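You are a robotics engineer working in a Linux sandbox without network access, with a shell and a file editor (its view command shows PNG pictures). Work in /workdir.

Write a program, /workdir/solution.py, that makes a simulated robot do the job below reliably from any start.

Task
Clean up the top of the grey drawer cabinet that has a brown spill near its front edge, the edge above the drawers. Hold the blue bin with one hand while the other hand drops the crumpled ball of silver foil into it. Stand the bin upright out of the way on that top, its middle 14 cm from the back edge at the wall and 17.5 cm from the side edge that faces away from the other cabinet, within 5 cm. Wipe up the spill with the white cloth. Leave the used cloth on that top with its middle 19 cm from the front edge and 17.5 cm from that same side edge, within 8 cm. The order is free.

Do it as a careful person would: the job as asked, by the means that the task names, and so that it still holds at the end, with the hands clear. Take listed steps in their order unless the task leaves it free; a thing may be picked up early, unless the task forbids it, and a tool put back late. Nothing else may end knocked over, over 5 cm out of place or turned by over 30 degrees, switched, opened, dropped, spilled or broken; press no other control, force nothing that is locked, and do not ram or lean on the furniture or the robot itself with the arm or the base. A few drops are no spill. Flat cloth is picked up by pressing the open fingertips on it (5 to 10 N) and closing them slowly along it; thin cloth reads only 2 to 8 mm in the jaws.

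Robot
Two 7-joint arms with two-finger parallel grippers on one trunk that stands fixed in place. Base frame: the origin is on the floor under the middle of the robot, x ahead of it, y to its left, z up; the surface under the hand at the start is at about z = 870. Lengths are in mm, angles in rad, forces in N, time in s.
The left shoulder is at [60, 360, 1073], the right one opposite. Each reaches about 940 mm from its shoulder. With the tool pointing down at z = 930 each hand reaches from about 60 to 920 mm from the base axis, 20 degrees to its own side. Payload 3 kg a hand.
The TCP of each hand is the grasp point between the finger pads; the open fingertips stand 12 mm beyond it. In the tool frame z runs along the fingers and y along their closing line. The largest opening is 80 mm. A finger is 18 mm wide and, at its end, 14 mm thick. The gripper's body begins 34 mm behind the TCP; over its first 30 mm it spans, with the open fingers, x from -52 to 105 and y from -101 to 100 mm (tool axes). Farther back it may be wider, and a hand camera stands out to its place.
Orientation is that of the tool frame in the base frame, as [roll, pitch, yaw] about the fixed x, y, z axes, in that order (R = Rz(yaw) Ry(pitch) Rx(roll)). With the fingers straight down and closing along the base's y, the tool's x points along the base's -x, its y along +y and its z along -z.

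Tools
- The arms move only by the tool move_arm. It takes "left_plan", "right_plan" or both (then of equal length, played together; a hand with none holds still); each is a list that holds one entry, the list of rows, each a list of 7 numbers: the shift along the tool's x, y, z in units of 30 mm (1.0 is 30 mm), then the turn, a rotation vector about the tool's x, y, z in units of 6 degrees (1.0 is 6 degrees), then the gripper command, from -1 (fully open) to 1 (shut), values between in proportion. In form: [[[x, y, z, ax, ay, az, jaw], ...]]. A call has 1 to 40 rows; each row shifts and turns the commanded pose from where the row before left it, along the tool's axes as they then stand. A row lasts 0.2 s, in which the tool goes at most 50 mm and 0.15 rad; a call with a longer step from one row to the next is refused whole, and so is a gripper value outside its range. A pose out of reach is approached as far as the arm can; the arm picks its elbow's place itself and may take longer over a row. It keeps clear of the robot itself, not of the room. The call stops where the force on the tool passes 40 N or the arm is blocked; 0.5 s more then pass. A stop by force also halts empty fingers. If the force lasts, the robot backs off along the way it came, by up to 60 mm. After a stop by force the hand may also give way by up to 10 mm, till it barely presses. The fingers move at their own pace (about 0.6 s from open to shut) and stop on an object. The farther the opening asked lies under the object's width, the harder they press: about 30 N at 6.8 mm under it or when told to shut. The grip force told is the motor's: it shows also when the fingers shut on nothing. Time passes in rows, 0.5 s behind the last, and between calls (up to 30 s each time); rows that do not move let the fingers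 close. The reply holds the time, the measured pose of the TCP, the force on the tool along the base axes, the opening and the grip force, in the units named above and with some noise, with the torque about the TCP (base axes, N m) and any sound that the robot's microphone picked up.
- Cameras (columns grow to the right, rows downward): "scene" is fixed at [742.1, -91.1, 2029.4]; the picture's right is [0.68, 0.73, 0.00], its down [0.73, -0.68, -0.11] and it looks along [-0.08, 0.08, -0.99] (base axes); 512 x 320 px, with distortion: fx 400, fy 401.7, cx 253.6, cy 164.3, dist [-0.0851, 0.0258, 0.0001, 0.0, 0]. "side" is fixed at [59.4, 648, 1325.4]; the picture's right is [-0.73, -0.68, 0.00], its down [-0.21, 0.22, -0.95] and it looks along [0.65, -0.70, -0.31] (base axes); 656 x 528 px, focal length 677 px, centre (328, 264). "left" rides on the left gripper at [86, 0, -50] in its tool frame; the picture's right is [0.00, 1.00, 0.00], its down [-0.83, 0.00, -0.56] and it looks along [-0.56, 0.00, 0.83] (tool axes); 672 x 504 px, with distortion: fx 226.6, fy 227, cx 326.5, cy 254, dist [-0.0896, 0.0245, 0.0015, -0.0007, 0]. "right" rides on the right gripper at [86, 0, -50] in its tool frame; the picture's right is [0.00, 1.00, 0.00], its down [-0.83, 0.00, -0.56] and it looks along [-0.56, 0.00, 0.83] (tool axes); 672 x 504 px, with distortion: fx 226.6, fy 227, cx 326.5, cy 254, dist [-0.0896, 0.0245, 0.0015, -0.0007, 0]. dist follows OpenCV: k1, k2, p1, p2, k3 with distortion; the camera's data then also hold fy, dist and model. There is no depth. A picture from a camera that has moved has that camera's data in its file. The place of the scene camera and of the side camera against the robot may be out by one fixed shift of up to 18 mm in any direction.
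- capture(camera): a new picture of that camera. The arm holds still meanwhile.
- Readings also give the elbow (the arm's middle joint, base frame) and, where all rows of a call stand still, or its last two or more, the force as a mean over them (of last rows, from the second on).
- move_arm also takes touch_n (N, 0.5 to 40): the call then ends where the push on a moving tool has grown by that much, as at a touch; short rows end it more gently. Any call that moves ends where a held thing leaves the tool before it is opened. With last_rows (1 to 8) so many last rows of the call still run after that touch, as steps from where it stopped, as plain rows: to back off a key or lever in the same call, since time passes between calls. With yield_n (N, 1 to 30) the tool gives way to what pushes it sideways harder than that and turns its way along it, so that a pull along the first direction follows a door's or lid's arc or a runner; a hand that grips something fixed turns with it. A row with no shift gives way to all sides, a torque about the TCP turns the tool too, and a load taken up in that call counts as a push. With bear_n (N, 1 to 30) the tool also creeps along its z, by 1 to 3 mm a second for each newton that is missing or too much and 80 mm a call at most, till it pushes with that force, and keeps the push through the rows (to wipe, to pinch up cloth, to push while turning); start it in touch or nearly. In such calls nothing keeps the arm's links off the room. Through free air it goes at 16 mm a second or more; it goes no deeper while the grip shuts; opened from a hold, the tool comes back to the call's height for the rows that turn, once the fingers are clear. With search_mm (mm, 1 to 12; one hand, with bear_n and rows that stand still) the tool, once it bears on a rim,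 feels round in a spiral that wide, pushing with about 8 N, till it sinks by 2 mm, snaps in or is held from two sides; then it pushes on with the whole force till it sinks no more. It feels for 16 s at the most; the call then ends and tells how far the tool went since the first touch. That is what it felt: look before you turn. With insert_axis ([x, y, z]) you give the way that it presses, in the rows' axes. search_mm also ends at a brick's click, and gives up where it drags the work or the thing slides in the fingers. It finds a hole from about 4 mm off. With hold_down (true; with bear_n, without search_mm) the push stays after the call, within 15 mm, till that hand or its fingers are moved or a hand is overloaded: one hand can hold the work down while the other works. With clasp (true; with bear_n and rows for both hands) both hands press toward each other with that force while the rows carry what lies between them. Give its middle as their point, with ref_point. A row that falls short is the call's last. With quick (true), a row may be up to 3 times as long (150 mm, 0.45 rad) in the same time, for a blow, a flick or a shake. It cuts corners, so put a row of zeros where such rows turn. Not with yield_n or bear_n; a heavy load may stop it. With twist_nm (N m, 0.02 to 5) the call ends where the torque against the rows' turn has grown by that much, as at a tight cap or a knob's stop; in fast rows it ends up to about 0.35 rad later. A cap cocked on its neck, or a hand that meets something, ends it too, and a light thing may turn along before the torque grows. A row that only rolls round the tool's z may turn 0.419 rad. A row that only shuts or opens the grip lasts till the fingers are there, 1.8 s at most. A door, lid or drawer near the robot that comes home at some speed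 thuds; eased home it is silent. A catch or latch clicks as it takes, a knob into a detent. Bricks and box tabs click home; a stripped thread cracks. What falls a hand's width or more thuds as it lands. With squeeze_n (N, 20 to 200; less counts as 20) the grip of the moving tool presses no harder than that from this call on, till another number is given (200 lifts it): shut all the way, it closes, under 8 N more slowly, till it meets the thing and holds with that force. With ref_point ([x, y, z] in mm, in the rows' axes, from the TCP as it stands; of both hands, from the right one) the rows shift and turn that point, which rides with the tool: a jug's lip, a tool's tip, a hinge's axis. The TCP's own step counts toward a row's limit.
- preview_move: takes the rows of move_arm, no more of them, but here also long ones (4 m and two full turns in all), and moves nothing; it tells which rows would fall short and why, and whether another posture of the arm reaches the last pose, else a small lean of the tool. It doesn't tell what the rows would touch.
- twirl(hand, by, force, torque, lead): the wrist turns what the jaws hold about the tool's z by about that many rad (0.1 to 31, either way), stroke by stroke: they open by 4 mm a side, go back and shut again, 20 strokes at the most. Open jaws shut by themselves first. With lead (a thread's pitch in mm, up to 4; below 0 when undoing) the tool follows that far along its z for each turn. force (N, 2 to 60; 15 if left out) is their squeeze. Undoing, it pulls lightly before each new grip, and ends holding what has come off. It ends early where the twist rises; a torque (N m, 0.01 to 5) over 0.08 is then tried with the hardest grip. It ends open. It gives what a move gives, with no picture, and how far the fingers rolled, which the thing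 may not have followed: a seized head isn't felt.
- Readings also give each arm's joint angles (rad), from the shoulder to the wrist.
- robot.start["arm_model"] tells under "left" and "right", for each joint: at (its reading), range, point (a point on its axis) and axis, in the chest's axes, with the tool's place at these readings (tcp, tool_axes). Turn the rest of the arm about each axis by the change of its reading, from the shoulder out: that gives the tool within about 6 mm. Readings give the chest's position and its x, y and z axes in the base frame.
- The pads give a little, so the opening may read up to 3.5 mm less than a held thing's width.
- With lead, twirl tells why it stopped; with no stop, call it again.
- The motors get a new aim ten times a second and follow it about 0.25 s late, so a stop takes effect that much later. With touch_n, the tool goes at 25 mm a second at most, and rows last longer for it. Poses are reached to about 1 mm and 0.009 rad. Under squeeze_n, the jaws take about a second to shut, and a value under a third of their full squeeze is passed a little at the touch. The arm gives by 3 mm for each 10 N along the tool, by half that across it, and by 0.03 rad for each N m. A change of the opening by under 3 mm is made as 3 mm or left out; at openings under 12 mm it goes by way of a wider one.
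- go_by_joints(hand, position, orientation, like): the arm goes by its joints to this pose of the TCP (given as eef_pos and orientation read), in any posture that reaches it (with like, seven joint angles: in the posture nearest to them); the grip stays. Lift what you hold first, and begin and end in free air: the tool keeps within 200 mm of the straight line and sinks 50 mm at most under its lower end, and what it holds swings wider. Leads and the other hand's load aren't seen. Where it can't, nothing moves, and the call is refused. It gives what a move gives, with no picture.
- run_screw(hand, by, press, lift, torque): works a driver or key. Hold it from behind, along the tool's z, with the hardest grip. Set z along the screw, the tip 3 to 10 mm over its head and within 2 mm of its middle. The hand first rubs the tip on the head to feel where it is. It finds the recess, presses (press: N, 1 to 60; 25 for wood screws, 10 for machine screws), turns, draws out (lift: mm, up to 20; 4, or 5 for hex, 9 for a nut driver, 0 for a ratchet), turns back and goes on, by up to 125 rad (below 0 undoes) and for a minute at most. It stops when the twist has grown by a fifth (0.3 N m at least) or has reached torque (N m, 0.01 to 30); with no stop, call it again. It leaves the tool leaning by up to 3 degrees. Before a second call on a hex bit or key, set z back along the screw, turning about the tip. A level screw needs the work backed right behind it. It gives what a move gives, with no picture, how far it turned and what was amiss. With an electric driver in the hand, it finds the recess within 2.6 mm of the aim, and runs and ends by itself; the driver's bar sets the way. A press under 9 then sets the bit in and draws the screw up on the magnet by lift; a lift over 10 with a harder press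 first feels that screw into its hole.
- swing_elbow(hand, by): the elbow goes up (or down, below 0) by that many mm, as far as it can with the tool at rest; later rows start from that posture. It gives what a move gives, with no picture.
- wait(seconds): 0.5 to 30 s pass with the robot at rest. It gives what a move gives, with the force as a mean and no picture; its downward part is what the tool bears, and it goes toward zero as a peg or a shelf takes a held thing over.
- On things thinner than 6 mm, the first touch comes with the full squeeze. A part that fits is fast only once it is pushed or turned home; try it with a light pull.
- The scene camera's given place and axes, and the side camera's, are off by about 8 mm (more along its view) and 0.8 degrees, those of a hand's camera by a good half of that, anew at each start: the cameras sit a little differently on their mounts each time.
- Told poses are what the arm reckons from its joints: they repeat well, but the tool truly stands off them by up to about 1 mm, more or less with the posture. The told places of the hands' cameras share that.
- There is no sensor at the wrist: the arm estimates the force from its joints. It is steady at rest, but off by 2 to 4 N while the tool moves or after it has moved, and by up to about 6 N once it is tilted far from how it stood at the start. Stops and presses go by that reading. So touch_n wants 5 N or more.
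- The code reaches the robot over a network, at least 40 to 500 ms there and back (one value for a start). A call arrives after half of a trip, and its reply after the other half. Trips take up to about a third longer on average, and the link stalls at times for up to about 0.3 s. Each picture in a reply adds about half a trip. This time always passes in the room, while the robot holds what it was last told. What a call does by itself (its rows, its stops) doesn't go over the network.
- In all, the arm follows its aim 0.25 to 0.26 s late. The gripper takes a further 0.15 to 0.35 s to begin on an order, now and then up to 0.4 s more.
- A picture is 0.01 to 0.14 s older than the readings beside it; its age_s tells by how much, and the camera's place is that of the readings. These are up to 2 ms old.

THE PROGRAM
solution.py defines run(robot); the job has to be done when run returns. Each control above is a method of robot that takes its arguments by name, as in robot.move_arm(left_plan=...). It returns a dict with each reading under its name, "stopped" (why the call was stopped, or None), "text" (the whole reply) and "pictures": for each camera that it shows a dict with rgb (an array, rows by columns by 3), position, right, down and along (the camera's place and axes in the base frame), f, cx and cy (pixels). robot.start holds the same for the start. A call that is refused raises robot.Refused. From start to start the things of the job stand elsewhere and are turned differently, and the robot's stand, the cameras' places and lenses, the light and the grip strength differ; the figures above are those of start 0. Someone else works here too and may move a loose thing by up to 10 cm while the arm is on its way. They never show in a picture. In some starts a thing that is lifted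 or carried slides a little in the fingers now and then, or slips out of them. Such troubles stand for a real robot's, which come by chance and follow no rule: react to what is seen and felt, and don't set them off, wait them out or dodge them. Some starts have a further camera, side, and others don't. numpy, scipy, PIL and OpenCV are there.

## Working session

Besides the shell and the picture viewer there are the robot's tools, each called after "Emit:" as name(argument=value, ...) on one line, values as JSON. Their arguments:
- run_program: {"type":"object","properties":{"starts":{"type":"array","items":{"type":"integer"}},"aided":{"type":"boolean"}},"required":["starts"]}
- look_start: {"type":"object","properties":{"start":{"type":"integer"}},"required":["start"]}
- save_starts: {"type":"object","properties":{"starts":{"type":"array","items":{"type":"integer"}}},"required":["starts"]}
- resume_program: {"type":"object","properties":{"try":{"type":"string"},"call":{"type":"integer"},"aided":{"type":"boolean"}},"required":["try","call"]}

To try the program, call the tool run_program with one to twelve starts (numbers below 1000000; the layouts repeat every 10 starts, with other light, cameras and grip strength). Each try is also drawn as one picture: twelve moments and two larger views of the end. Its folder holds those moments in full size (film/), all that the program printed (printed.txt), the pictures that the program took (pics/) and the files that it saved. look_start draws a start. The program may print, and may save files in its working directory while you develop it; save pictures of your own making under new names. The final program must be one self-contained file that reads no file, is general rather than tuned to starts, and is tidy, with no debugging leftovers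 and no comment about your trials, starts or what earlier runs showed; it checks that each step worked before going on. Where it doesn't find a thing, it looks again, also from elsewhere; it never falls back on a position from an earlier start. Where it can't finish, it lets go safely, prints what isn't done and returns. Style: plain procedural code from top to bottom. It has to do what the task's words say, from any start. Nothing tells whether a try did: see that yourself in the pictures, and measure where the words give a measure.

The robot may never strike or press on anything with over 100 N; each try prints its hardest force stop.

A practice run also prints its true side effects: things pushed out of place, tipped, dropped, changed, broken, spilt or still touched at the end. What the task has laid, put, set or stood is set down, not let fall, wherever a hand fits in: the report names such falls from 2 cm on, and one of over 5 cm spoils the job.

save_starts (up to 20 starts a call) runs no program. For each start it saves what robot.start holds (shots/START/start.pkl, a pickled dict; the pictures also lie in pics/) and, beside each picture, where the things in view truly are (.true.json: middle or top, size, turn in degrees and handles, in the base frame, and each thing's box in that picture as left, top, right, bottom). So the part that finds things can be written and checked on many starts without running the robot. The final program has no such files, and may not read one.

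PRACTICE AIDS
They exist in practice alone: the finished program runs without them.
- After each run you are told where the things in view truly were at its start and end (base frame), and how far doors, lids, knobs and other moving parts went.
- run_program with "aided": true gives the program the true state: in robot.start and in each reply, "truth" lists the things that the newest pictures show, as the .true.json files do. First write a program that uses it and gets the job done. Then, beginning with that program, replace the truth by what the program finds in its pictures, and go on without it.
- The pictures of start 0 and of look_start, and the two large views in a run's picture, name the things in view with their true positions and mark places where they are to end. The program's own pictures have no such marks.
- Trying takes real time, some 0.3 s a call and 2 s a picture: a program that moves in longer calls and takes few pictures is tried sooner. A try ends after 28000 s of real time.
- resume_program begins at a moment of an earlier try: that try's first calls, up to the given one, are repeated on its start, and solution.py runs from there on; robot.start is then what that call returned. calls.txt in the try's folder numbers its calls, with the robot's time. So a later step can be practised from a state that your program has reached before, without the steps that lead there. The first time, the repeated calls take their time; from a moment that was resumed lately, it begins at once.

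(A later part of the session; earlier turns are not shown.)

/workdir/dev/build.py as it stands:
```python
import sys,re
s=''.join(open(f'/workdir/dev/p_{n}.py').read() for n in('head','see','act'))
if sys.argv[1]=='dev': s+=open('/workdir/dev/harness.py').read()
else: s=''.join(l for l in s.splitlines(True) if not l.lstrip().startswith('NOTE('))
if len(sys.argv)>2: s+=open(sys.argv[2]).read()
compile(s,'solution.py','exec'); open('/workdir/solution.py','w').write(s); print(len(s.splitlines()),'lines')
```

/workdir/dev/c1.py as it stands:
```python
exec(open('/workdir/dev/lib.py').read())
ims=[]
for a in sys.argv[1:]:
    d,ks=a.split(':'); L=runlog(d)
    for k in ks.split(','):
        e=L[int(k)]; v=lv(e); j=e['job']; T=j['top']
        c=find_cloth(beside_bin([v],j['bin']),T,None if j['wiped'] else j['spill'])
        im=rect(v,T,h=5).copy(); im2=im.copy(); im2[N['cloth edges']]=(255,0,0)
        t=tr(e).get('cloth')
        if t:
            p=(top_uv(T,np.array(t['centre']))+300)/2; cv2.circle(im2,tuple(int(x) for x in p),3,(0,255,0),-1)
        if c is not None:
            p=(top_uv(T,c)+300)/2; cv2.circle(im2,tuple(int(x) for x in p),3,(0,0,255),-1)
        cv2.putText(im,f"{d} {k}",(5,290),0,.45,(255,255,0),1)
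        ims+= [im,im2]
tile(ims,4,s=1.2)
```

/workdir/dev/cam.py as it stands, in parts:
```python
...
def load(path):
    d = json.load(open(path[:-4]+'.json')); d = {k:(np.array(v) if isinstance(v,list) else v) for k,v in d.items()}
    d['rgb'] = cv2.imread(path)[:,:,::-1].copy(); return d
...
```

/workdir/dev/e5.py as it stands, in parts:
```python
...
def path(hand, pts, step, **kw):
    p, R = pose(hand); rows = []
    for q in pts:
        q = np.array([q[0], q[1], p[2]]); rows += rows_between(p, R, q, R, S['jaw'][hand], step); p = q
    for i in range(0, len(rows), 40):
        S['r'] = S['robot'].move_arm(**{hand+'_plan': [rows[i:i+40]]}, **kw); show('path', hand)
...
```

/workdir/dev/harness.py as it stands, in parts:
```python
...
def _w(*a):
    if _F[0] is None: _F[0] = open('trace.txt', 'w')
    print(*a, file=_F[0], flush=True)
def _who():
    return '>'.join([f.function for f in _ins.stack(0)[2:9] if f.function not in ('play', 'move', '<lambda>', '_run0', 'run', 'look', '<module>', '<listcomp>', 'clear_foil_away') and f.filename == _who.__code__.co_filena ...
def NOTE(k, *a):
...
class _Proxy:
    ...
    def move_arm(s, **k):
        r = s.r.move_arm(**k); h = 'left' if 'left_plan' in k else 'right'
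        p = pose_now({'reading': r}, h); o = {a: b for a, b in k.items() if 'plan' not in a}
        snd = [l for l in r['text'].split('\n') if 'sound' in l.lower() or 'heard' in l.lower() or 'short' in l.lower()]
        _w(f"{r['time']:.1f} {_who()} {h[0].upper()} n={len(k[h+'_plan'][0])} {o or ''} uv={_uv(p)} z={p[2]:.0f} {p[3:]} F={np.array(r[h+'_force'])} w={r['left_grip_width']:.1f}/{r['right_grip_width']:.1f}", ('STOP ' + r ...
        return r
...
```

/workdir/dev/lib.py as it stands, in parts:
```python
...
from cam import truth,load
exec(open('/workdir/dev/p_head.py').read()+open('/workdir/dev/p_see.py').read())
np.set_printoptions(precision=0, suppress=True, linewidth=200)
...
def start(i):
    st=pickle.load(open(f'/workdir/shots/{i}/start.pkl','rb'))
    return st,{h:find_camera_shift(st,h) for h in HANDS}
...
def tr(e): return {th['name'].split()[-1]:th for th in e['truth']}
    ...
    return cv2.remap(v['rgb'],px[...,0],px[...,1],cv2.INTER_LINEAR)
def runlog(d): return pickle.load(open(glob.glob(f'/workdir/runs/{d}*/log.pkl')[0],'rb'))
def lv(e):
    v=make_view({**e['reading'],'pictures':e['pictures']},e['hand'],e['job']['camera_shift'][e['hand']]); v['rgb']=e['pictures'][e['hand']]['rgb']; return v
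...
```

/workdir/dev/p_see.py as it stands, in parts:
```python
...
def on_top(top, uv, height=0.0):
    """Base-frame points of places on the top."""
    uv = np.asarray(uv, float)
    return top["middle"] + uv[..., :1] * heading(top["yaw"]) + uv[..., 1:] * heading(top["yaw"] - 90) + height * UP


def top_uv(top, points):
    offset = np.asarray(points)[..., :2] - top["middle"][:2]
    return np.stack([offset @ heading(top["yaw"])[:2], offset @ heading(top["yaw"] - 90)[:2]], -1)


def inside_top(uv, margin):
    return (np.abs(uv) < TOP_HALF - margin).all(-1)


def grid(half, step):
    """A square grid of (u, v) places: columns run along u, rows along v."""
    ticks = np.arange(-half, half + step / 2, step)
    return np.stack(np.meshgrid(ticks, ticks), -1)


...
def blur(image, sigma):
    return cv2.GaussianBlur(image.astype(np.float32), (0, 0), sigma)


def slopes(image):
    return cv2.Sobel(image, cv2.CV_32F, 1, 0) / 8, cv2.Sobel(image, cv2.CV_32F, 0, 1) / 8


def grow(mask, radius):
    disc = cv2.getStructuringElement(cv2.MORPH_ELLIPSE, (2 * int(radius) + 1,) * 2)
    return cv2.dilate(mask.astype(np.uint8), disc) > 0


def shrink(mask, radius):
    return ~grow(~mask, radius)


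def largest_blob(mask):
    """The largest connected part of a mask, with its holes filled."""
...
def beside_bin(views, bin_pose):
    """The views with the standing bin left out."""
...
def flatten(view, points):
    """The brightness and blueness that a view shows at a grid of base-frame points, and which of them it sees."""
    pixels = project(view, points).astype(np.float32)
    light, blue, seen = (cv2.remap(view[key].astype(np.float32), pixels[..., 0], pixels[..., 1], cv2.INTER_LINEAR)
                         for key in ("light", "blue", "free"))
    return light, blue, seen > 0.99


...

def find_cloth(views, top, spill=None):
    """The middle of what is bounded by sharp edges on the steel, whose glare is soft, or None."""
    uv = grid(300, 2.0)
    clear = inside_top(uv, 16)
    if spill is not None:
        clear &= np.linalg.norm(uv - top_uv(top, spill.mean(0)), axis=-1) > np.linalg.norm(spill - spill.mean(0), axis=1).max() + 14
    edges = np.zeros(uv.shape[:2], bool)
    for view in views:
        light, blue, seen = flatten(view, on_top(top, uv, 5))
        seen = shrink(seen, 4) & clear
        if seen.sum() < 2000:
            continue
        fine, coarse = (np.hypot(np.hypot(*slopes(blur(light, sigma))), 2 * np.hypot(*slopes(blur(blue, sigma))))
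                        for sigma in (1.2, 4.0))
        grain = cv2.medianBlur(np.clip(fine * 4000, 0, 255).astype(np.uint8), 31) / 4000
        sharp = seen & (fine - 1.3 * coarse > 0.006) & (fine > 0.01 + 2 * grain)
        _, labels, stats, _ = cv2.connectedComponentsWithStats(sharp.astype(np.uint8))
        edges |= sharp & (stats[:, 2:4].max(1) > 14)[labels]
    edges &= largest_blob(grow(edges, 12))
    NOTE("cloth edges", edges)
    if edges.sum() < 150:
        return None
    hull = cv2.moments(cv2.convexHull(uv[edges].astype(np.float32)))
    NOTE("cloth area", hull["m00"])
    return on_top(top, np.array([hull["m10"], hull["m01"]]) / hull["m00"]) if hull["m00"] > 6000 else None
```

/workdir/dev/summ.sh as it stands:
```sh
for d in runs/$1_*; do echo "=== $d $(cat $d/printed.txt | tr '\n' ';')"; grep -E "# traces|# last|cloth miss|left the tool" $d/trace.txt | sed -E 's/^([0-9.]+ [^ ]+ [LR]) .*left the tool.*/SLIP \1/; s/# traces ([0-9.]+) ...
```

View /workdir/view/a.png

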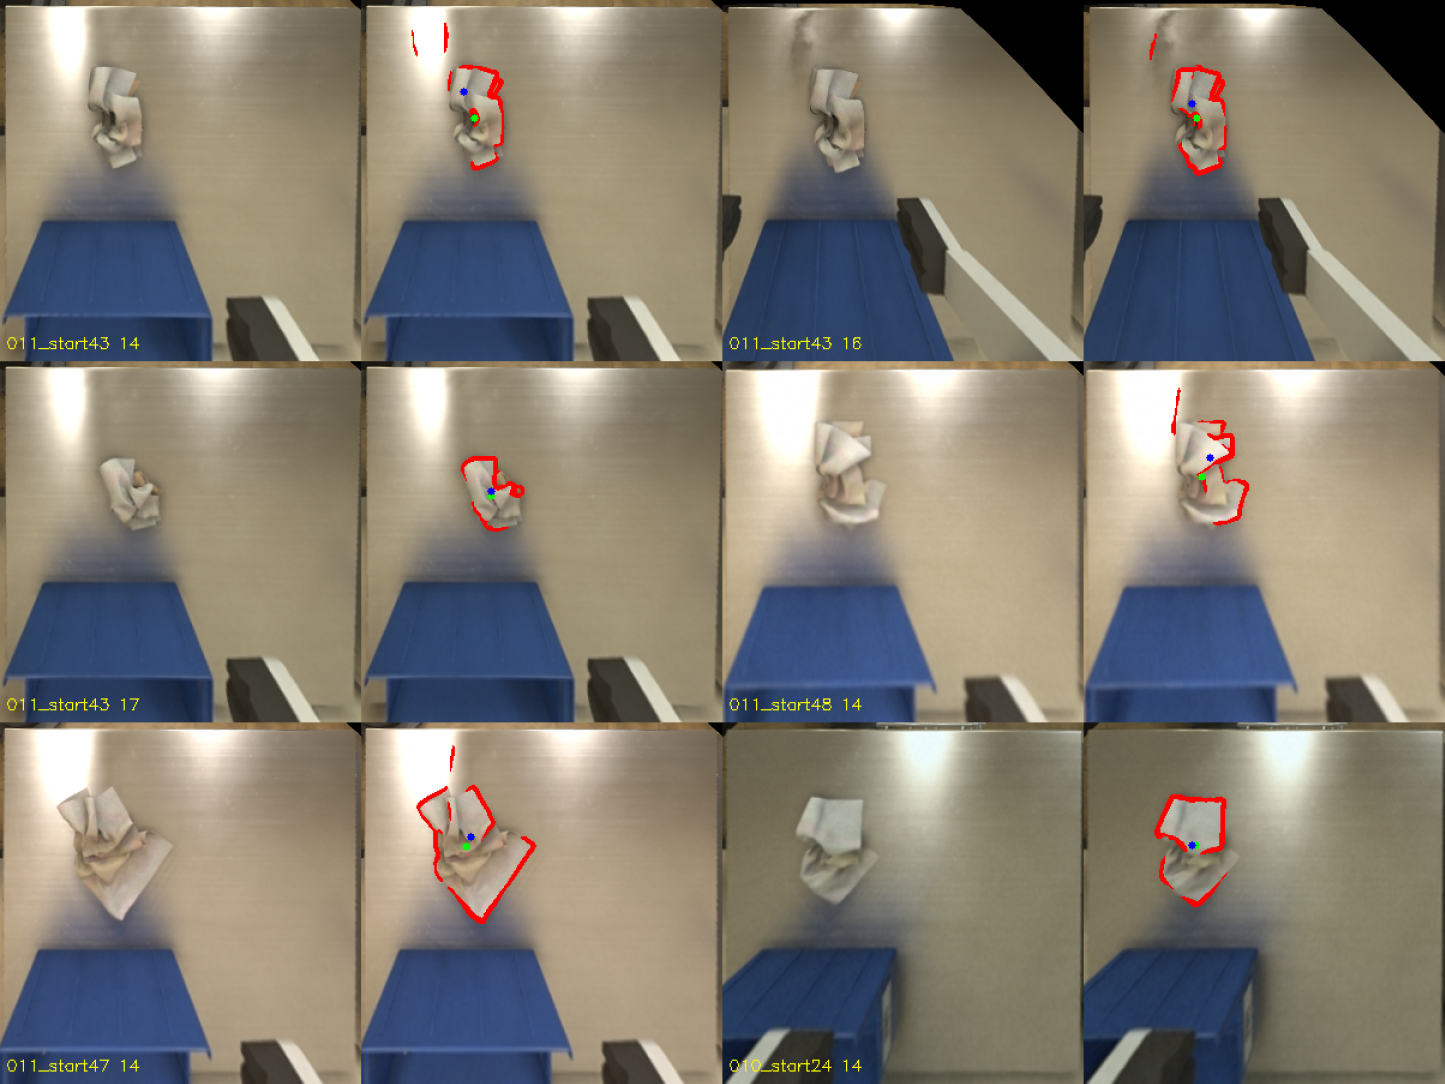

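```bash
cd /workdir; cat > dev/c2.py <<'EOF'
exec(open('/workdir/dev/lib.py').read())
src=open('/workdir/dev/p_see.py').read()
src=src[src.index('def find_cloth'):]
variants={'old':src}
for thr,r in ((240,4),(240,6),(225,4),(250,6)):
    variants[f'{thr}/{r}']=src.replace("seen = shrink(seen, 4) & clear", f"seen = shrink(seen, 4) & clear & ~grow(light > np.log({thr}+6), {r})")
F={}
for k,s in variants.items():
    g=dict(globals()); exec(s,g); F[k]=g['find_cloth']
from multiprocessing import Pool
def one(d):
    L=pickle.load(open(d+'/log.pkl','rb')); out=[]
    for k,e in enumerate(L):
        if not ('cloth' in e['who'] or 'last' in e['who']): continue
        t=tr(e).get('cloth'); j=e['job']
        if not t: continue
        v=beside_bin([lv(e)],j['bin'])
        r=[]
        for n,f in F.items():
            c=f(v,j['top'],None if j['wiped'] else j['spill'])
            r.append(np.nan if c is None else np.linalg.norm(c[:2]-t['centre'][:2]))
        out.append((os.path.basename(d),k,e['hand'],e['who'],j['wiped'],r))
    return out
with Pool(8) as p: R=sum(p.map(one,sorted(glob.glob('/workdir/runs/009*')+glob.glob('/workdir/runs/01*'))),[])
print(list(F))
for name,sel in (('flat',lambda r:not r[4]),('laid',lambda r:r[4] and 'last' not in r[3]),('lastL',lambda r:'last' in r[3] and r[2]=='left'),('lastR',lambda r:'last' in r[3] and r[2]=='right')):
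    A=np.array([r[5] for r in R if sel(r)]); print(name,len(A),'nan',np.isnan(A).sum(0),'mean',np.nanmean(A,0),'max',np.nanmax(A,0))
for r in R:
    if np.nanmax(r[5]+[0])>25 : print(r[:5],np.array(r[5]))
EOF
python3 dev/c2.py
```

```text
['old', '240/4', '240/6', '225/4', '250/6']
flat 52 nan [0 0 0 0 0] mean [ 6.  6.  7. 10.  5.] max [14. 48. 50. 90. 18.]
laid 41 nan [0 0 0 0 0] mean [16. 15. 16. 17. 15.] max [49. 38. 38. 49. 38.]
lastL 24 nan [1 1 1 1 1] mean [17. 17. 17. 17. 17.] max [64. 64. 64. 64. 64.]
lastR 24 nan [2 3 3 5 3] mean [25. 33. 35. 31. 32.] max [64. 64. 64. 56. 64.]
('010_start22', 15, 'right', 'last_look', True) [13. 30. 30. 30. 13.]
('010_start24', 13, 'left', 'search>spot_cloth>look_past_bin', True) [38. 38. 38. 38. 38.]
('010_start25', 14, 'left', 'last_look', True) [49. 49. 49. 47. 49.]
('010_start25', 15, 'right', 'last_look', True) [20. 49. 49. 49. 49.]
('010_start33', 17, 'right', 'last_look', True) [13. 15. 27. 19. 13.]
('010_start34', 17, 'right', 'last_look', True) [63. 63. 63. nan 63.]
('010_start36', 14, 'left', 'last_look', True) [64. 64. 64. 64. 64.]
('010_start36', 15, 'right', 'last_look', True) [64. 64. 64. nan 64.]
('010_start37', 10, 'left', 'search>spot_cloth>look_past_bin', False) [ 2.  2.  2. 34.  2.]
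('010_start37', 11, 'left', 'take_cloth>spot_cloth>look_past_bin', False) [ 7.  8. 27. 57.  2.]
('010_start37', 14, 'left', 'search>spot_cloth>look_past_bin', True) [26. 26. 26. 26. 26.]
('010_start37', 15, 'left', 'search>spot_cloth>look_past_bin', True) [26. 26. 26. 49. 26.]
('010_start37', 16, 'left', 'take_cloth>spot_cloth>look_past_bin', True) [19. 23. 25. 44. 23.]
('010_start37', 17, 'left', 'search>spot_cloth>look_past_bin', True) [15. 30. 31. 33. 29.]
('010_start37', 19, 'right', 'last_look', True) [12. 43. 54. 45. 45.]
('010_start38', 15, 'right', 'last_look', True) [42. 42. 42. 41. 42.]
('010_start39', 15, 'right', 'last_look', True) [51. 51. 51. 56. 51.]
('010_start40', 15, 'right', 'last_look', True) [58. nan nan nan nan]
('011_start41', 15, 'right', 'last_look', True) [37. 37. 37. 37. 37.]
('011_start42', 15, 'left', 'last_look', True) [42. 42. 42. 42. 42.]
('011_start42', 16, 'right', 'last_look', True) [45. 45. 45. 45. 45.]
('011_start43', 14, 'left', 'search>spot_cloth>look_past_bin', True) [49. 12. 12. 12. 12.]
('011_start43', 15, 'left', 'search>spot_cloth>look_past_bin', True) [49. 12. 12. 12. 12.]
('011_start43', 16, 'left', 'take_cloth>spot_cloth>look_past_bin', True) [25. 25. 25. 25. 25.]
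('011_start44', 10, 'left', 'take_cloth>spot_cloth>look_past_bin', False) [ 2. 34. 50. 88. 18.]
('011_start45', 15, 'right', 'last_look', True) [ 9. 21. 26. 23. 23.]
('011_start47', 15, 'left', 'last_look', True) [60. 60. 60. 60. 60.]
('011_start47', 16, 'right', 'last_look', True) [15. 40. 40. 40. 40.]
('011_start48', 10, 'left', 'take_cloth>spot_cloth>look_past_bin', False) [14. 48. 50. 90. 14.]
('011_start48', 13, 'left', 'search>spot_cloth>look_past_bin', True) [34. 32. 32. 32. 32.]
('011_start48', 14, 'left', 'search>spot_cloth>look_past_bin', True) [34. 32. 32. 32. 32.]
('011_start48', 15, 'left', 'take_cloth>spot_cloth>look_past_bin', True) [25. 10. 10. 11. 10.]
('011_start48', 16, 'left', 'search>spot_cloth>look_past_bin', True) [41. 19. 19. 19. 19.]
('011_start49', 16, 'right', 'last_look', True) [14. 35. 35. 40. 35.]
('011_start50', 13, 'left', 'search>spot_cloth>look_past_bin', True) [14. 36. 36. 36. 36.]
('011_start50', 15, 'right', 'last_look', True) [12. 52. 52. 52. 52.]
('011_start52', 13, 'left', 'search>spot_cloth>look_past_bin', True) [25. 25. 25. 25. 25.]
```

```bash
cd /workdir; python3 dev/c1.py 010_start36:14,15 011_start47:15 010_start25:14 010_start34:17 010_start24:13 011_start50:13 011_start48:16
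```

```text
(no output)
```

View /workdir/view/a.png

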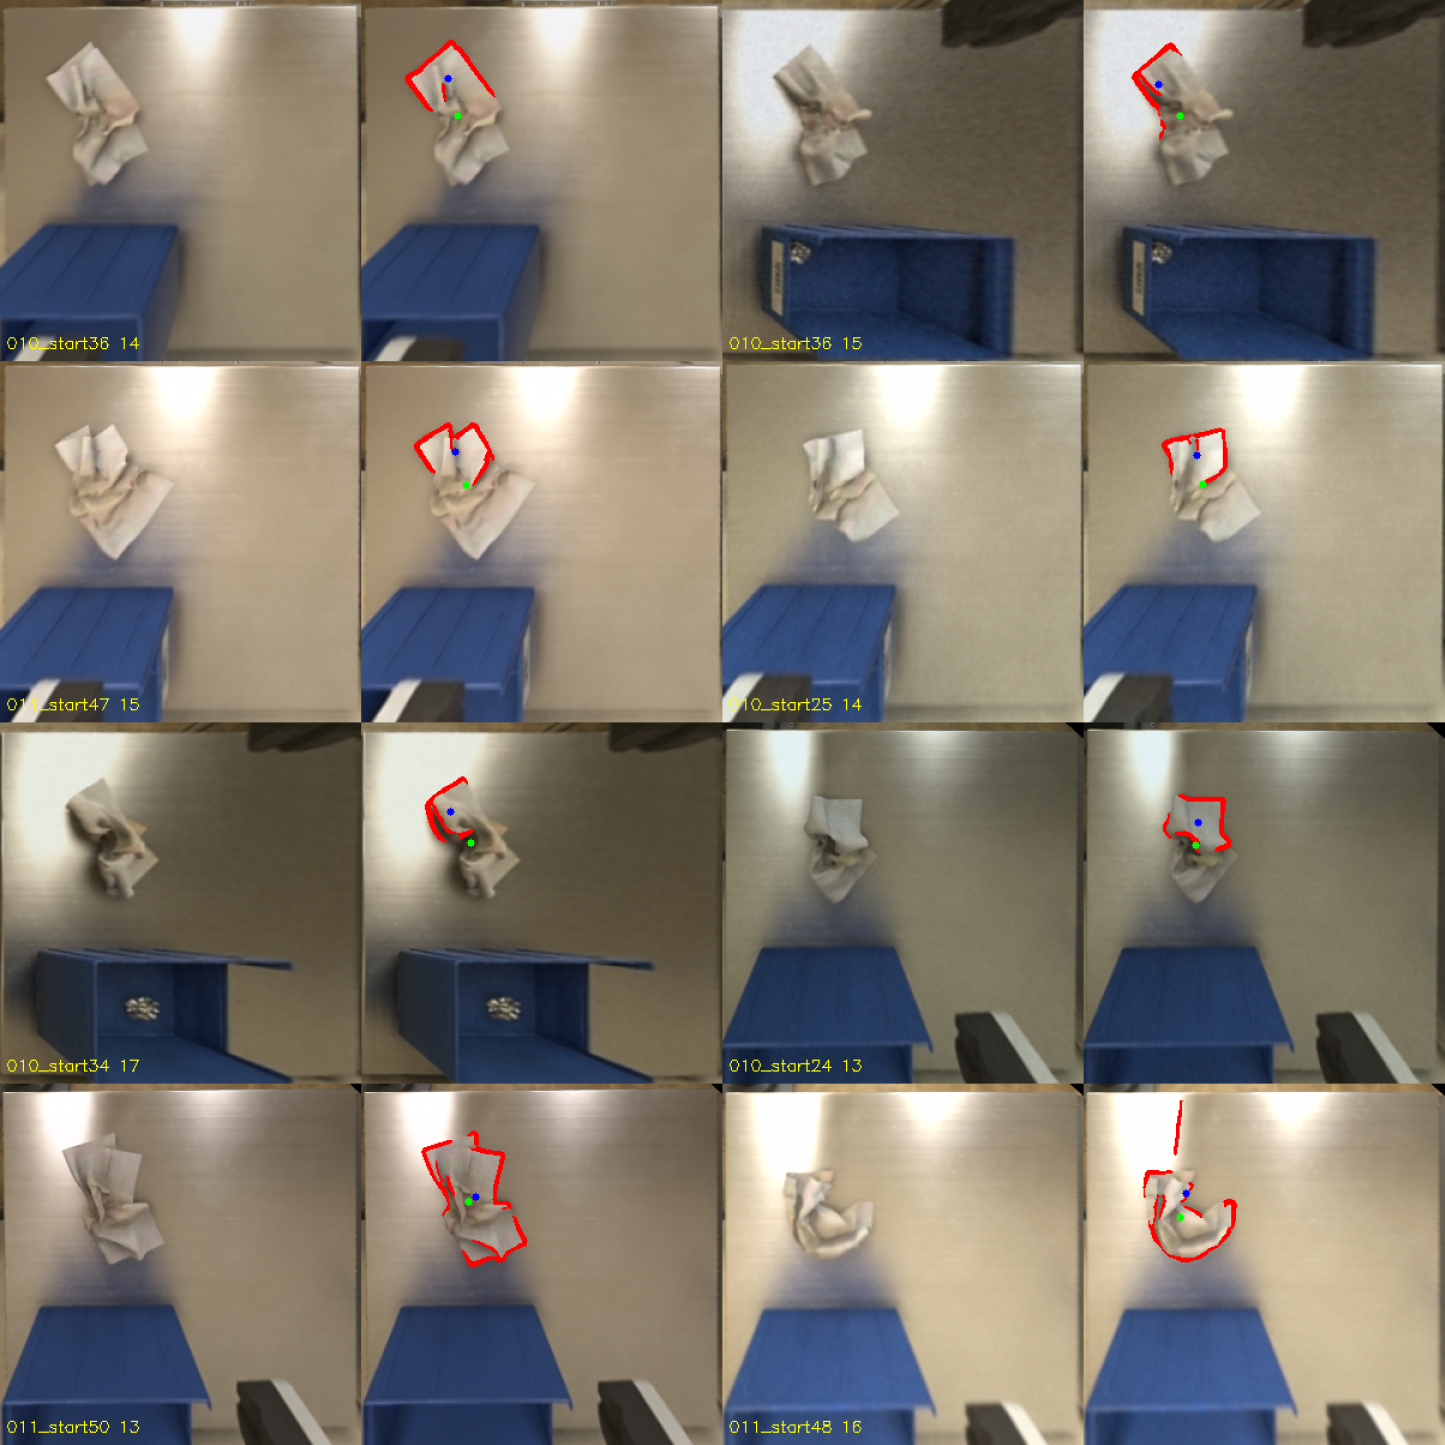

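```bash
cd /workdir; nproc; cat > dev/c3.py <<'EOF'
exec(open('/workdir/dev/lib.py').read())
import itertools
cv2.setNumThreads(1)
from multiprocessing import Pool
uv=grid(300,2.0)
P=list(itertools.product((None,150,175),(1.3,1.15),(0.006,0.004,0.003),((0.01,2),(0.006,2),(0.006,1.6)),(14,9),(12,17)))
def feats(v,top,spill):
    clear=inside_top(uv,16)
    if spill is not None:
        clear &= np.linalg.norm(uv - top_uv(top, spill.mean(0)), axis=-1) > np.linalg.norm(spill - spill.mean(0), axis=1).max() + 14
    light, blue, seen = flatten(v, on_top(top, uv, 5))
    seen = shrink(seen, 4) & clear
    fine, coarse = (np.hypot(np.hypot(*slopes(blur(light, sigma))), 2 * np.hypot(*slopes(blur(blue, sigma)))) for sigma in (1.2, 4.0))
    grain = cv2.medianBlur(np.clip(fine * 4000, 0, 255).astype(np.uint8), 31) / 4000
    rim={L:(np.zeros_like(seen) if L is None else grow(light>np.log(250),4)&shrink(light>np.log(L+6),4)) for L in (None,150,175)}
    return seen,fine,coarse,grain,rim
def fc(fs,p):
    L,k,a,(b,c),ln,r=p
    edges=np.zeros(uv.shape[:2],bool)
    for seen,fine,coarse,grain,rim in fs:
        sharp = seen & ~rim[L] & (fine - k * coarse > a) & (fine > b + c * grain)
        _, labels, stats, _ = cv2.connectedComponentsWithStats(sharp.astype(np.uint8))
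        edges |= sharp & (stats[:, 2:4].max(1) > ln)[labels]
    edges &= largest_blob(grow(edges, r))
    if edges.sum()<150: return None
    hull = cv2.moments(cv2.convexHull(uv[edges].astype(np.float32)))
    return np.array([hull["m10"], hull["m01"]]) / hull["m00"] if hull["m00"] > 6000 else None
def one(d):
    L=pickle.load(open(d+'/log.pkl','rb')); out=[]; prev=None
    for k,e in enumerate(L):
        if not ('cloth' in e['who'] or 'last' in e['who']): continue
        t=tr(e).get('cloth'); j=e['job']
        if not t: continue
        f=feats(beside_bin([lv(e)],j['bin'])[0],j['top'],None if j['wiped'] else j['spill'])
        if 'last' in e['who'] and e['hand']=='left': prev=f; continue
        fs=[f,prev] if 'last' in e['who'] else [f]
        g=top_uv(j['top'],np.array(t['centre']))
        r=[(lambda c:np.nan if c is None else np.linalg.norm(c-g))(fc(fs,p)) for p in P]
        out.append((os.path.basename(d),k,'last' if 'last' in e['who'] else 'laid' if j['wiped'] else 'flat',r))
    return out
with Pool(os.cpu_count()) as p: R=sum(p.map(one,sorted(glob.glob('/workdir/runs/009*')+glob.glob('/workdir/runs/01*'))),[])
pickle.dump((P,R),open('/tmp/c3.pkl','wb'))
A=np.nan_to_num(np.array([r[3] for r in R]),nan=80); kinds=np.array([r[2] for r in R])
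sc=np.sqrt((A**2).mean(0))
for i in [0]+list(np.argsort(sc)[:15]):
    print(P[i],'%.1f'%sc[i],*[f"{k} {A[kinds==k,i].mean():.0f}/{A[kinds==k,i].max():.0f}" for k in('flat','laid','last')])
EOF
time python3 dev/c3.py
```

```text
2
(None, 1.3, 0.006, (0.01, 2), 14, 12) 13.7 flat 6/14 laid 16/49 last 9/19
(175, 1.3, 0.006, (0.006, 1.6), 14, 17) 9.5 flat 5/14 laid 11/32 last 8/17
(175, 1.3, 0.004, (0.006, 1.6), 14, 17) 9.5 flat 6/14 laid 11/32 last 8/18
(175, 1.3, 0.006, (0.006, 1.6), 14, 12) 9.6 flat 6/22 laid 11/32 last 8/17
(175, 1.3, 0.003, (0.006, 1.6), 14, 17) 9.7 flat 6/14 laid 11/32 last 8/18
(175, 1.3, 0.004, (0.006, 1.6), 14, 12) 9.7 flat 6/22 laid 11/32 last 8/18
(150, 1.3, 0.004, (0.006, 1.6), 14, 17) 9.7 flat 5/14 laid 12/32 last 8/18
(175, 1.3, 0.003, (0.006, 1.6), 14, 12) 9.8 flat 6/22 laid 11/32 last 8/18
(175, 1.3, 0.006, (0.006, 1.6), 9, 12) 9.8 flat 6/22 laid 11/32 last 8/29
(175, 1.3, 0.006, (0.006, 2), 9, 17) 9.8 flat 5/14 laid 12/31 last 8/19
(150, 1.3, 0.003, (0.006, 1.6), 14, 17) 9.9 flat 5/14 laid 12/32 last 8/18
(175, 1.3, 0.006, (0.01, 2), 9, 17) 9.9 flat 5/14 laid 12/25 last 8/19
(175, 1.3, 0.006, (0.006, 1.6), 9, 17) 9.9 flat 6/14 laid 11/32 last 8/29
(175, 1.3, 0.006, (0.006, 2), 9, 12) 9.9 flat 6/22 laid 12/31 last 8/19
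(175, 1.3, 0.003, (0.006, 2), 9, 17) 10.0 flat 5/14 laid 12/31 last 8/19
(175, 1.15, 0.006, (0.006, 1.6), 14, 12) 10.0 flat 6/22 laid 12/32 last 8/17
real	0m50.457s
user	1m32.477s
sys	0m0.945s
```

```bash
cd /workdir; python3 - <<'EOF'
p='dev/p_see.py'; s=open(p).read()
s=s.replace("""        sharp = seen & (fine - 1.3 * coarse > 0.006) & (fine > 0.01 + 2 * grain)
""","""        glare = grow(light > np.log(250), 4) & shrink(light > np.log(180), 4)
        sharp = seen & ~glare & (fine - 1.3 * coarse > 0.006) & (fine > 0.006 + 1.6 * grain)
""").replace("largest_blob(grow(edges, 12))","largest_blob(grow(edges, 16))")
open(p,'w').write(s)
EOF
cat > dev/faults.py <<'EOF'

# ======== dev fault injection
_BINS = {1: (610, -140), 2: (665, -71), 3: (629, 36), 4: (584, -30), 5: (678, -68), 6: (632, -48), 7: (646, -52), 8: (606, -53), 9: (629, -35), 0: (661, -19)}
# (who, hand that moves, nth such call, share of the rows, hand that loses)
_FAULTS = {1: [('drop_foil>carry_low', 'left', 1, 0.5, 'left'), ('wipe_up>rub>carry_low', 'left', 1, 0.5, 'left')],
           2: [('drop_foil', 'left', 1, 0.4, 'left'), ('wipe_up>rub', 'left', 1, 0.4, 'left')],
           3: [('drop_foil', 'left', 2, 0.3, 'right'), ('wipe_up>carry_low', 'left', 1, 0.3, 'left')],
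           4: [('drop_foil>bring_bin', 'right', 1, 0.7, 'right'), ('leave_cloth>carry_low', 'left', 1, 0.4, 'left')],
           5: [('stand_bin>bring_bin', 'right', 2, 0.5, 'right'), ('wipe_up>rub>carry_low', 'left', 1, 0.95, 'left')],
           6: [('drop_foil', 'left', 1, 0.95, 'left'), ('wipe_up>take_cloth', 'left', 3, 0.9, 'left')],
           7: [('drop_foil>carry_low', 'left', 1, 0.1, 'left'), ('wipe_up>rub', 'left', 1, 0.15, 'left')],
           8: [('drop_foil', 'left', 2, 0.6, 'left'), ('wipe_up>rub', 'left', 2, 0.5, 'left')],
           9: [('drop_foil', 'left', 1, 0.6, 'right'), ('wipe_up>carry_low', 'left', 1, 0.9, 'left')],
           0: [('drop_foil>bring_bin', 'right', 1, 0.5, 'left'), ('leave_cloth>carry_low', 'left', 1, 0.9, 'left')]}
_move0 = _Proxy.move_arm; _CNT = {}
def _who2():
    return '>'.join([f.function for f in _ins.stack(0)[2:9] if f.function not in ('play', 'move', '<lambda>', '_run0', 'run', 'look', '<module>', '<listcomp>', 'clear_foil_away') and f.filename == _who.__code__.co_filename][:3][::-1])
def _faulty(s, **k):
    b = [t for t in s.start['truth'] if t['name'].endswith('bin')][0]['centre']
    lay = min(_BINS, key=lambda i: np.hypot(_BINS[i][0] - b[0], _BINS[i][1] - b[1]))
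    h = 'left' if 'left_plan' in k else 'right'; who = _who2(); _CNT[who, h] = _CNT.get((who, h), 0) + 1
    for w, hh, n, share, loser in _FAULTS[lay]:
        if (w, hh, n) == (who, h, _CNT[who, h]):
            rows = k[h + '_plan'][0]; _w('FAULT', w, loser)
            r = _move0(s, **{**k, h + '_plan': [rows[:max(1, int(share * len(rows)))]]})
            cloth = loser == 'left' and r['left_grip_width'] < 15
            up = [[0, 0, -1.0, 0, 0, 0, -1]] * (2 if cloth else 0 if loser == 'right' or r['left_eef_pos'][2] > 930 else 1)
            if loser == 'right': up = [[0, 0, 0, 0, 0, 0, -1]]
            s.r.move_arm(**{loser + '_plan': [[[0] * 6 + [-1]] + up]})
            r = _move0(s, **{loser + '_plan': [[[0] * 6 + [1]]]})
            r['stopped'] = 'injected: the held thing left the tool'
            return r
    return _move0(s, **k)
_Proxy.move_arm = _faulty
EOF
sed -i "s/'<listcomp>', 'clear_foil_away') and/'<listcomp>', 'clear_foil_away', '_faulty') and/" dev/harness.py
python3 dev/build.py dev dev/faults.py
```

```text
1002 lines
```

Emit:
run_program(starts=[53,54,55,56,57,58,59,60,61,62], aided=true)

```text
start 53: the program ran to its end; ended at 218 s after 104 calls; force stops 0; side effects: none; picture: runs/012_start53/film.png
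truly, at the start (base frame, mm): parts bin middle [629.0, 35.0, 932.0], turned -45.0 degrees; foil wad middle [584.0, 294.0, 883.0], turned 36.0 degrees; tool cabinet worktop top [748.0, 115.0, 870.0], turned -135.0 degrees; white lint-free cloth middle [823.0, 227.0, 871.0], its own corners [[648.0, 216.0, 873.0], [825.0, 56.0, 871.0], [989.0, 234.0, 871.0], [811.0, 394.0, 871.0]], 100% lying open
truly, at the end (base frame, mm): parts bin middle [765.0, -78.0, 933.0], turned -45.0 degrees; foil wad middle [744.0, -169.0, 890.0], turned -145.0 degrees; tool cabinet worktop top [748.0, 115.0, 870.0], turned -135.0 degrees; white lint-free cloth middle [564.0, 75.0, 881.0], its own corners [[578.0, 105.0, 870.0], [612.0, 88.0, 870.0], [595.0, 151.0, 871.0], [507.0, 72.0, 872.0]], 28% lying open; ball driver middle [962.0, 542.0, 881.0], turned 35.0 degrees
truly, parts that move: top tool cabinet drawer slides from 0 (shut) to 445 (open) mm: 0 at the start, 0 to 0 on the way, 0 at the end; second tool cabinet drawer slides from 0 (shut) to 445 (open) mm: 0 at the start, 0 to 0 on the way, 0 at the end; third tool cabinet drawer slides from 0 (shut) to 445 (open) mm: 0 at the start, 0 to 0 on the way, 0 at the end

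start 54: the program ran to its end; ended at 192 s after 97 calls; force stops 0; side effects: none; picture: runs/012_start54/film.png
truly, at the start (base frame, mm): parts bin middle [584.0, -30.0, 932.0], turned 145.0 degrees; foil wad middle [439.0, 32.0, 883.0], turned -4.0 degrees; tool cabinet worktop top [713.0, 79.0, 870.0], turned -135.0 degrees; white lint-free cloth middle [787.0, 191.0, 871.0], its own corners [[613.0, 181.0, 873.0], [790.0, 21.0, 871.0], [953.0, 199.0, 871.0], [776.0, 359.0, 871.0]], 100% lying open
truly, at the end (base frame, mm): parts bin middle [729.0, -111.0, 933.0], turned 135.0 degrees; foil wad middle [780.0, -90.0, 887.0], turned -118.0 degrees; tool cabinet worktop top [713.0, 79.0, 870.0], turned -135.0 degrees; white lint-free cloth middle [526.0, 33.0, 882.0], its own corners [[481.0, 55.0, 870.0], [582.0, 32.0, 870.0], [564.0, 38.0, 871.0], [441.0, 114.0, 875.0]], 22% lying open; ball driver middle [926.0, 507.0, 881.0], turned 35.0 degrees
truly, parts that move: top tool cabinet drawer slides from 0 (shut) to 445 (open) mm: 0 at the start, 0 to 0 on the way, 0 at the end; second tool cabinet drawer slides from 0 (shut) to 445 (open) mm: 0 at the start, 0 to 0 on the way, 0 at the end

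start 55: the program ran to its end; ended at 212 s after 100 calls; force stops 0; side effects: none; picture: runs/012_start55/film.png
truly, at the start (base frame, mm): parts bin middle [678.0, -69.0, 932.0], turned 140.0 degrees; foil wad middle [570.0, 34.0, 883.0], turned 133.0 degrees; tool cabinet worktop top [819.0, 44.0, 870.0], turned -135.0 degrees; white lint-free cloth middle [893.0, 156.0, 871.0], its own corners [[719.0, 145.0, 873.0], [896.0, -15.0, 871.0], [1059.0, 163.0, 871.0], [882.0, 324.0, 871.0]], 100% lying open
truly, at the end (base frame, mm): parts bin middle [836.0, -150.0, 933.0], turned 135.0 degrees; foil wad middle [793.0, -176.0, 887.0], turned -156.0 degrees; tool cabinet worktop top [819.0, 44.0, 870.0], turned -135.0 degrees; white lint-free cloth middle [640.0, 25.0, 880.0], its own corners [[667.0, 112.0, 871.0], [658.0, -40.0, 872.0], [699.0, 22.0, 871.0], [682.0, 111.0, 871.0]], 28% lying open
truly, parts that move: top tool cabinet drawer slides from 0 (shut) to 445 (open) mm: 0 at the start, 0 to 0 on the way, 0 at the end; second tool cabinet drawer slides from 0 (shut) to 445 (open) mm: 0 at the start, 0 to 0 on the way, 0 at the end; third tool cabinet drawer slides from 0 (shut) to 445 (open) mm: 0 at the start, 0 to 0 on the way, 0 at the end

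start 56: the program ran to its end; ended at 218 s after 120 calls; force stops 0; side effects: none; picture: runs/012_start56/film.png
truly, at the start (base frame, mm): parts bin middle [632.0, -48.0, 932.0], turned -27.0 degrees; foil wad middle [475.0, 131.0, 883.0], turned 59.0 degrees; tool cabinet worktop top [783.0, 79.0, 870.0], turned -135.0 degrees; white lint-free cloth middle [858.0, 191.0, 871.0], its own corners [[684.0, 181.0, 873.0], [860.0, 21.0, 871.0], [1024.0, 199.0, 871.0], [847.0, 359.0, 871.0]], 100% lying open
truly, at the end (base frame, mm): parts bin middle [800.0, -107.0, 933.0], turned -45.0 degrees; foil wad middle [803.0, -160.0, 888.0], turned 128.0 degrees; tool cabinet worktop top [783.0, 79.0, 870.0], turned -135.0 degrees; white lint-free cloth middle [621.0, 62.0, 883.0], its own corners [[616.0, 140.0, 871.0], [635.0, 50.0, 871.0], [683.0, 94.0, 871.0], [632.0, 128.0, 871.0]], 22% lying open
truly, parts that move: top tool cabinet drawer slides from 0 (shut) to 445 (open) mm: 0 at the start, 0 to 0 on the way, 0 at the end; second tool cabinet drawer slides from 0 (shut) to 445 (open) mm: 0 at the start, 0 to 0 on the way, 0 at the end; third tool cabinet drawer slides from 0 (shut) to 445 (open) mm: 0 at the start, 0 to 0 on the way, 0 at the end

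start 57: the program ran to its end; ended at 237 s after 122 calls; force stops 0; side effects: none; picture: runs/012_start57/film.png
truly, at the start (base frame, mm): parts bin middle [646.0, -52.0, 932.0], turned 125.0 degrees; foil wad middle [469.0, 39.0, 883.0], turned -171.0 degrees; tool cabinet worktop top [819.0, 44.0, 870.0], turned -135.0 degrees; white lint-free cloth middle [893.0, 156.0, 871.0], its own corners [[719.0, 145.0, 873.0], [896.0, -15.0, 871.0], [1059.0, 163.0, 871.0], [882.0, 324.0, 871.0]], 100% lying open
truly, at the end (base frame, mm): parts bin middle [835.0, -148.0, 933.0], turned 135.0 degrees; foil wad middle [800.0, -247.0, 892.0], turned 156.0 degrees; tool cabinet worktop top [819.0, 44.0, 870.0], turned -135.0 degrees; white lint-free cloth middle [644.0, 9.0, 878.0], its own corners [[597.0, 108.0, 872.0], [718.0, -68.0, 871.0], [675.0, -94.0, 877.0], [699.0, 91.0, 871.0]], 33% lying open
truly, parts that move: top tool cabinet drawer slides from 0 (shut) to 445 (open) mm: 0 at the start, 0 to 0 on the way, 0 at the end; second tool cabinet drawer slides from 0 (shut) to 445 (open) mm: 0 at the start, 0 to 0 on the way, 0 at the end; third tool cabinet drawer slides from 0 (shut) to 445 (open) mm: 0 at the start, 0 to 0 on the way, 0 at the end

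start 58: the program ran to its end; ended at 183 s after 87 calls; force stops 0; side effects: none; picture: runs/012_start58/film.png
truly, at the start (base frame, mm): parts bin middle [606.0, -53.0, 932.0], turned -133.0 degrees; foil wad middle [382.0, 45.0, 883.0], turned -108.0 degrees; tool cabinet worktop top [748.0, 44.0, 870.0], turned -135.0 degrees; white lint-free cloth middle [823.0, 156.0, 871.0], its own corners [[648.0, 145.0, 873.0], [825.0, -15.0, 871.0], [989.0, 163.0, 871.0], [811.0, 324.0, 871.0]], 100% lying open
truly, at the end (base frame, mm): parts bin middle [764.0, -151.0, 933.0], turned 134.0 degrees; foil wad middle [786.0, -186.0, 888.0], turned 102.0 degrees; tool cabinet worktop top [748.0, 44.0, 870.0], turned -135.0 degrees; white lint-free cloth middle [582.0, 44.0, 884.0], its own corners [[516.0, 47.0, 872.0], [630.0, -13.0, 898.0], [612.0, 77.0, 873.0], [560.0, 144.0, 871.0]], 21% lying open; ball driver middle [962.0, 471.0, 881.0], turned 35.0 degrees
truly, parts that move: top tool cabinet drawer slides from 0 (shut) to 445 (open) mm: 0 at the start, 0 to 0 on the way, 0 at the end; second tool cabinet drawer slides from 0 (shut) to 445 (open) mm: 0 at the start, 0 to 0 on the way, 0 at the end; third tool cabinet drawer slides from 0 (shut) to 445 (open) mm: 0 at the start, 0 to 0 on the way, 0 at the end

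start 59: the program ran to its end; ended at 286 s after 139 calls; force stops 0; side effects: none; picture: runs/012_start59/film.png
truly, at the start (base frame, mm): parts bin middle [629.0, -35.0, 932.0], turned -45.0 degrees; foil wad middle [470.0, 48.0, 883.0], turned -67.0 degrees; tool cabinet worktop top [748.0, 44.0, 870.0], turned -135.0 degrees; white lint-free cloth middle [823.0, 156.0, 871.0], its own corners [[648.0, 146.0, 873.0], [825.0, -14.0, 871.0], [989.0, 164.0, 871.0], [811.0, 324.0, 871.0]], 100% lying open
truly, at the end (base frame, mm): parts bin middle [767.0, -141.0, 933.0], turned -45.0 degrees; foil wad middle [772.0, -194.0, 888.0], turned -173.0 degrees; tool cabinet worktop top [748.0, 44.0, 870.0], turned -135.0 degrees; white lint-free cloth middle [574.0, 18.0, 879.0], its own corners [[480.0, 60.0, 872.0], [568.0, -38.0, 871.0], [558.0, 10.0, 871.0], [517.0, 56.0, 872.0]], 25% lying open; ball driver middle [962.0, 472.0, 881.0], turned 35.0 degrees
truly, parts that move: top tool cabinet drawer slides from 0 (shut) to 445 (open) mm: 0 at the start, 0 to 0 on the way, 0 at the end; second tool cabinet drawer slides from 0 (shut) to 445 (open) mm: 0 at the start, 0 to 0 on the way, 0 at the end; third tool cabinet drawer slides from 0 (shut) to 445 (open) mm: 0 at the start, 0 to 0 on the way, 0 at the end

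start 60: the program ran to its end; ended at 232 s after 115 calls; force stops 0; side effects: none; picture: runs/012_start60/film.png
truly, at the start (base frame, mm): parts bin middle [661.0, -19.0, 932.0], turned -138.0 degrees; foil wad middle [503.0, -68.0, 883.0], turned 17.0 degrees; tool cabinet worktop top [748.0, 44.0, 870.0], turned -135.0 degrees; white lint-free cloth middle [823.0, 156.0, 871.0], its own corners [[648.0, 145.0, 873.0], [825.0, -15.0, 871.0], [989.0, 163.0, 871.0], [811.0, 324.0, 871.0]], 100% lying open
truly, at the end (base frame, mm): parts bin middle [767.0, -147.0, 933.0], turned 135.0 degrees; foil wad middle [738.0, -235.0, 888.0], turned 87.0 degrees; tool cabinet worktop top [748.0, 44.0, 870.0], turned -135.0 degrees; white lint-free cloth middle [587.0, 24.0, 880.0], its own corners [[616.0, 54.0, 871.0], [622.0, 28.0, 870.0], [617.0, 57.0, 872.0], [569.0, 113.0, 871.0]], 28% lying open; ball driver middle [962.0, 471.0, 881.0], turned 35.0 degrees
truly, parts that move: top tool cabinet drawer slides from 0 (shut) to 445 (open) mm: 0 at the start, 0 to 0 on the way, 0 at the end; second tool cabinet drawer slides from 0 (shut) to 445 (open) mm: 0 at the start, 0 to 0 on the way, 0 at the end; third tool cabinet drawer slides from 0 (shut) to 445 (open) mm: 0 at the start, 0 to 0 on the way, 0 at the end

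start 61: the program ran to its end; ended at 221 s after 105 calls; force stops 0; side effects: none; picture: runs/012_start61/film.png
truly, at the start (base frame, mm): parts bin middle [610.0, -140.0, 932.0], turned 111.0 degrees; foil wad middle [377.0, -46.0, 883.0], turned -120.0 degrees; tool cabinet worktop top [748.0, -27.0, 870.0], turned -135.0 degrees; white lint-free cloth middle [823.0, 85.0, 871.0], its own corners [[648.0, 75.0, 873.0], [825.0, -85.0, 871.0], [989.0, 93.0, 871.0], [811.0, 253.0, 871.0]], 100% lying open
truly, at the end (base frame, mm): parts bin middle [766.0, -218.0, 933.0], turned 135.0 degrees; foil wad middle [804.0, -236.0, 887.0], turned -73.0 degrees; tool cabinet worktop top [748.0, -27.0, 870.0], turned -135.0 degrees; white lint-free cloth middle [578.0, -43.0, 884.0], its own corners [[598.0, -41.0, 870.0], [605.0, -87.0, 871.0], [614.0, -13.0, 871.0], [520.0, 46.0, 871.0]], 24% lying open; ball driver middle [962.0, 401.0, 881.0], turned 35.0 degrees
truly, parts that move: top tool cabinet drawer slides from 0 (shut) to 445 (open) mm: 0 at the start, 0 to 0 on the way, 0 at the end; second tool cabinet drawer slides from 0 (shut) to 445 (open) mm: 0 at the start, 0 to 0 on the way, 0 at the end

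start 62: the program ran to its end; ended at 260 s after 131 calls; force stops 0; side effects: none; picture: runs/012_start62/film.png
truly, at the start (base frame, mm): parts bin middle [665.0, -70.0, 932.0], turned -45.0 degrees; foil wad middle [471.0, -47.0, 883.0], turned -140.0 degrees; tool cabinet worktop top [783.0, 9.0, 870.0], turned -135.0 degrees; white lint-free cloth middle [858.0, 121.0, 871.0], its own corners [[683.0, 110.0, 873.0], [860.0, -50.0, 871.0], [1024.0, 128.0, 871.0], [847.0, 289.0, 871.0]], 100% lying open
truly, at the end (base frame, mm): parts bin middle [804.0, -187.0, 933.0], turned -45.0 degrees; foil wad middle [799.0, -250.0, 888.0], turned -107.0 degrees; tool cabinet worktop top [783.0, 9.0, 870.0], turned -135.0 degrees; white lint-free cloth middle [613.0, -44.0, 879.0], its own corners [[615.0, 69.0, 871.0], [669.0, -34.0, 873.0], [673.0, -122.0, 872.0], [659.0, 15.0, 871.0]], 27% lying open
truly, parts that move: top tool cabinet drawer slides from 0 (shut) to 445 (open) mm: 0 at the start, 0 to 0 on the way, 0 at the end; second tool cabinet drawer slides from 0 (shut) to 445 (open) mm: 0 at the start, 0 to 0 on the way, 0 at the end
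```

```bash
cd /workdir; bash dev/summ.sh 012; for s in 53 54 55 56 57 58 59 60 61 62; do echo $s $(grep FAULT runs/012_start$s/trace.txt | tr '\n' ';'); done
```

```text
=== runs/012_start53 
tr 0.01|tr 0.02|# cloth miss [-34.  -7.]|# last [-2. -2.] [-39.  -6.]|
=== runs/012_start54 
tr 0.03|tr 0.02|# cloth miss [-39.   0.]|# last [ 2. -1.] [-38.  -6.]|
=== runs/012_start55 
tr 0.40|tr 0.36|tr 0.04|tr 0.03|# cloth miss [-12. -24.]|# last [-2.  1.] [-11.  -7.]|
=== runs/012_start56 
SLIP 14.4 stand_bin>bring_bin R|SLIP 25.1 stand_bin>set_bin_down>lower R|tr 0.04|tr 0.03|# cloth miss [3. 5.]|# last [ 6. -4.] [1. 6.]|
=== runs/012_start57 
tr 0.06|tr 0.06|# cloth miss [ 51. -24.]|# cloth miss [-16.  11.]|# last [-0. -1.] [-19.   9.]|
=== runs/012_start58 
tr 0.02|tr 0.02|# cloth miss [ 14. -25.]|# last [ 0. -2.] [ 12. -22.]|
=== runs/012_start59 
SLIP 18.0 stand_bin>bring_bin R|tr 0.02|tr 0.02|# cloth miss [-19.  -5.]|# last [ 6. -1.] [-17.  -7.]|
=== runs/012_start60 
tr 0.03|tr 0.03|# cloth miss [ 2. -2.]|# last [ 3. -3.] [ 5. -2.]|
=== runs/012_start61 
tr 0.04|tr 0.04|# cloth miss [ -3. -27.]|# last [5. 1.] [ -2. -12.]|
=== runs/012_start62 
tr 0.03|tr 0.03|# cloth miss [ 37. -39.]|# cloth miss [-16.  10.]|# last [3. 0.] [-25.  17.]|
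53 FAULT drop_foil right;FAULT wipe_up>carry_low left;
54 FAULT drop_foil>bring_bin right;FAULT leave_cloth>carry_low left;
55 FAULT stand_bin>bring_bin right;FAULT wipe_up>rub>carry_low left;
56 FAULT drop_foil left;FAULT wipe_up>take_cloth left;
57 FAULT drop_foil>carry_low left;FAULT wipe_up>rub left;
58 FAULT drop_foil left;FAULT wipe_up>rub left;
59 FAULT drop_foil right;FAULT wipe_up>carry_low left;
60 FAULT drop_foil>bring_bin left;FAULT leave_cloth>carry_low left;
61 FAULT drop_foil>carry_low left;FAULT wipe_up>rub>carry_low left;
62 FAULT drop_foil left;FAULT wipe_up>rub left;
```

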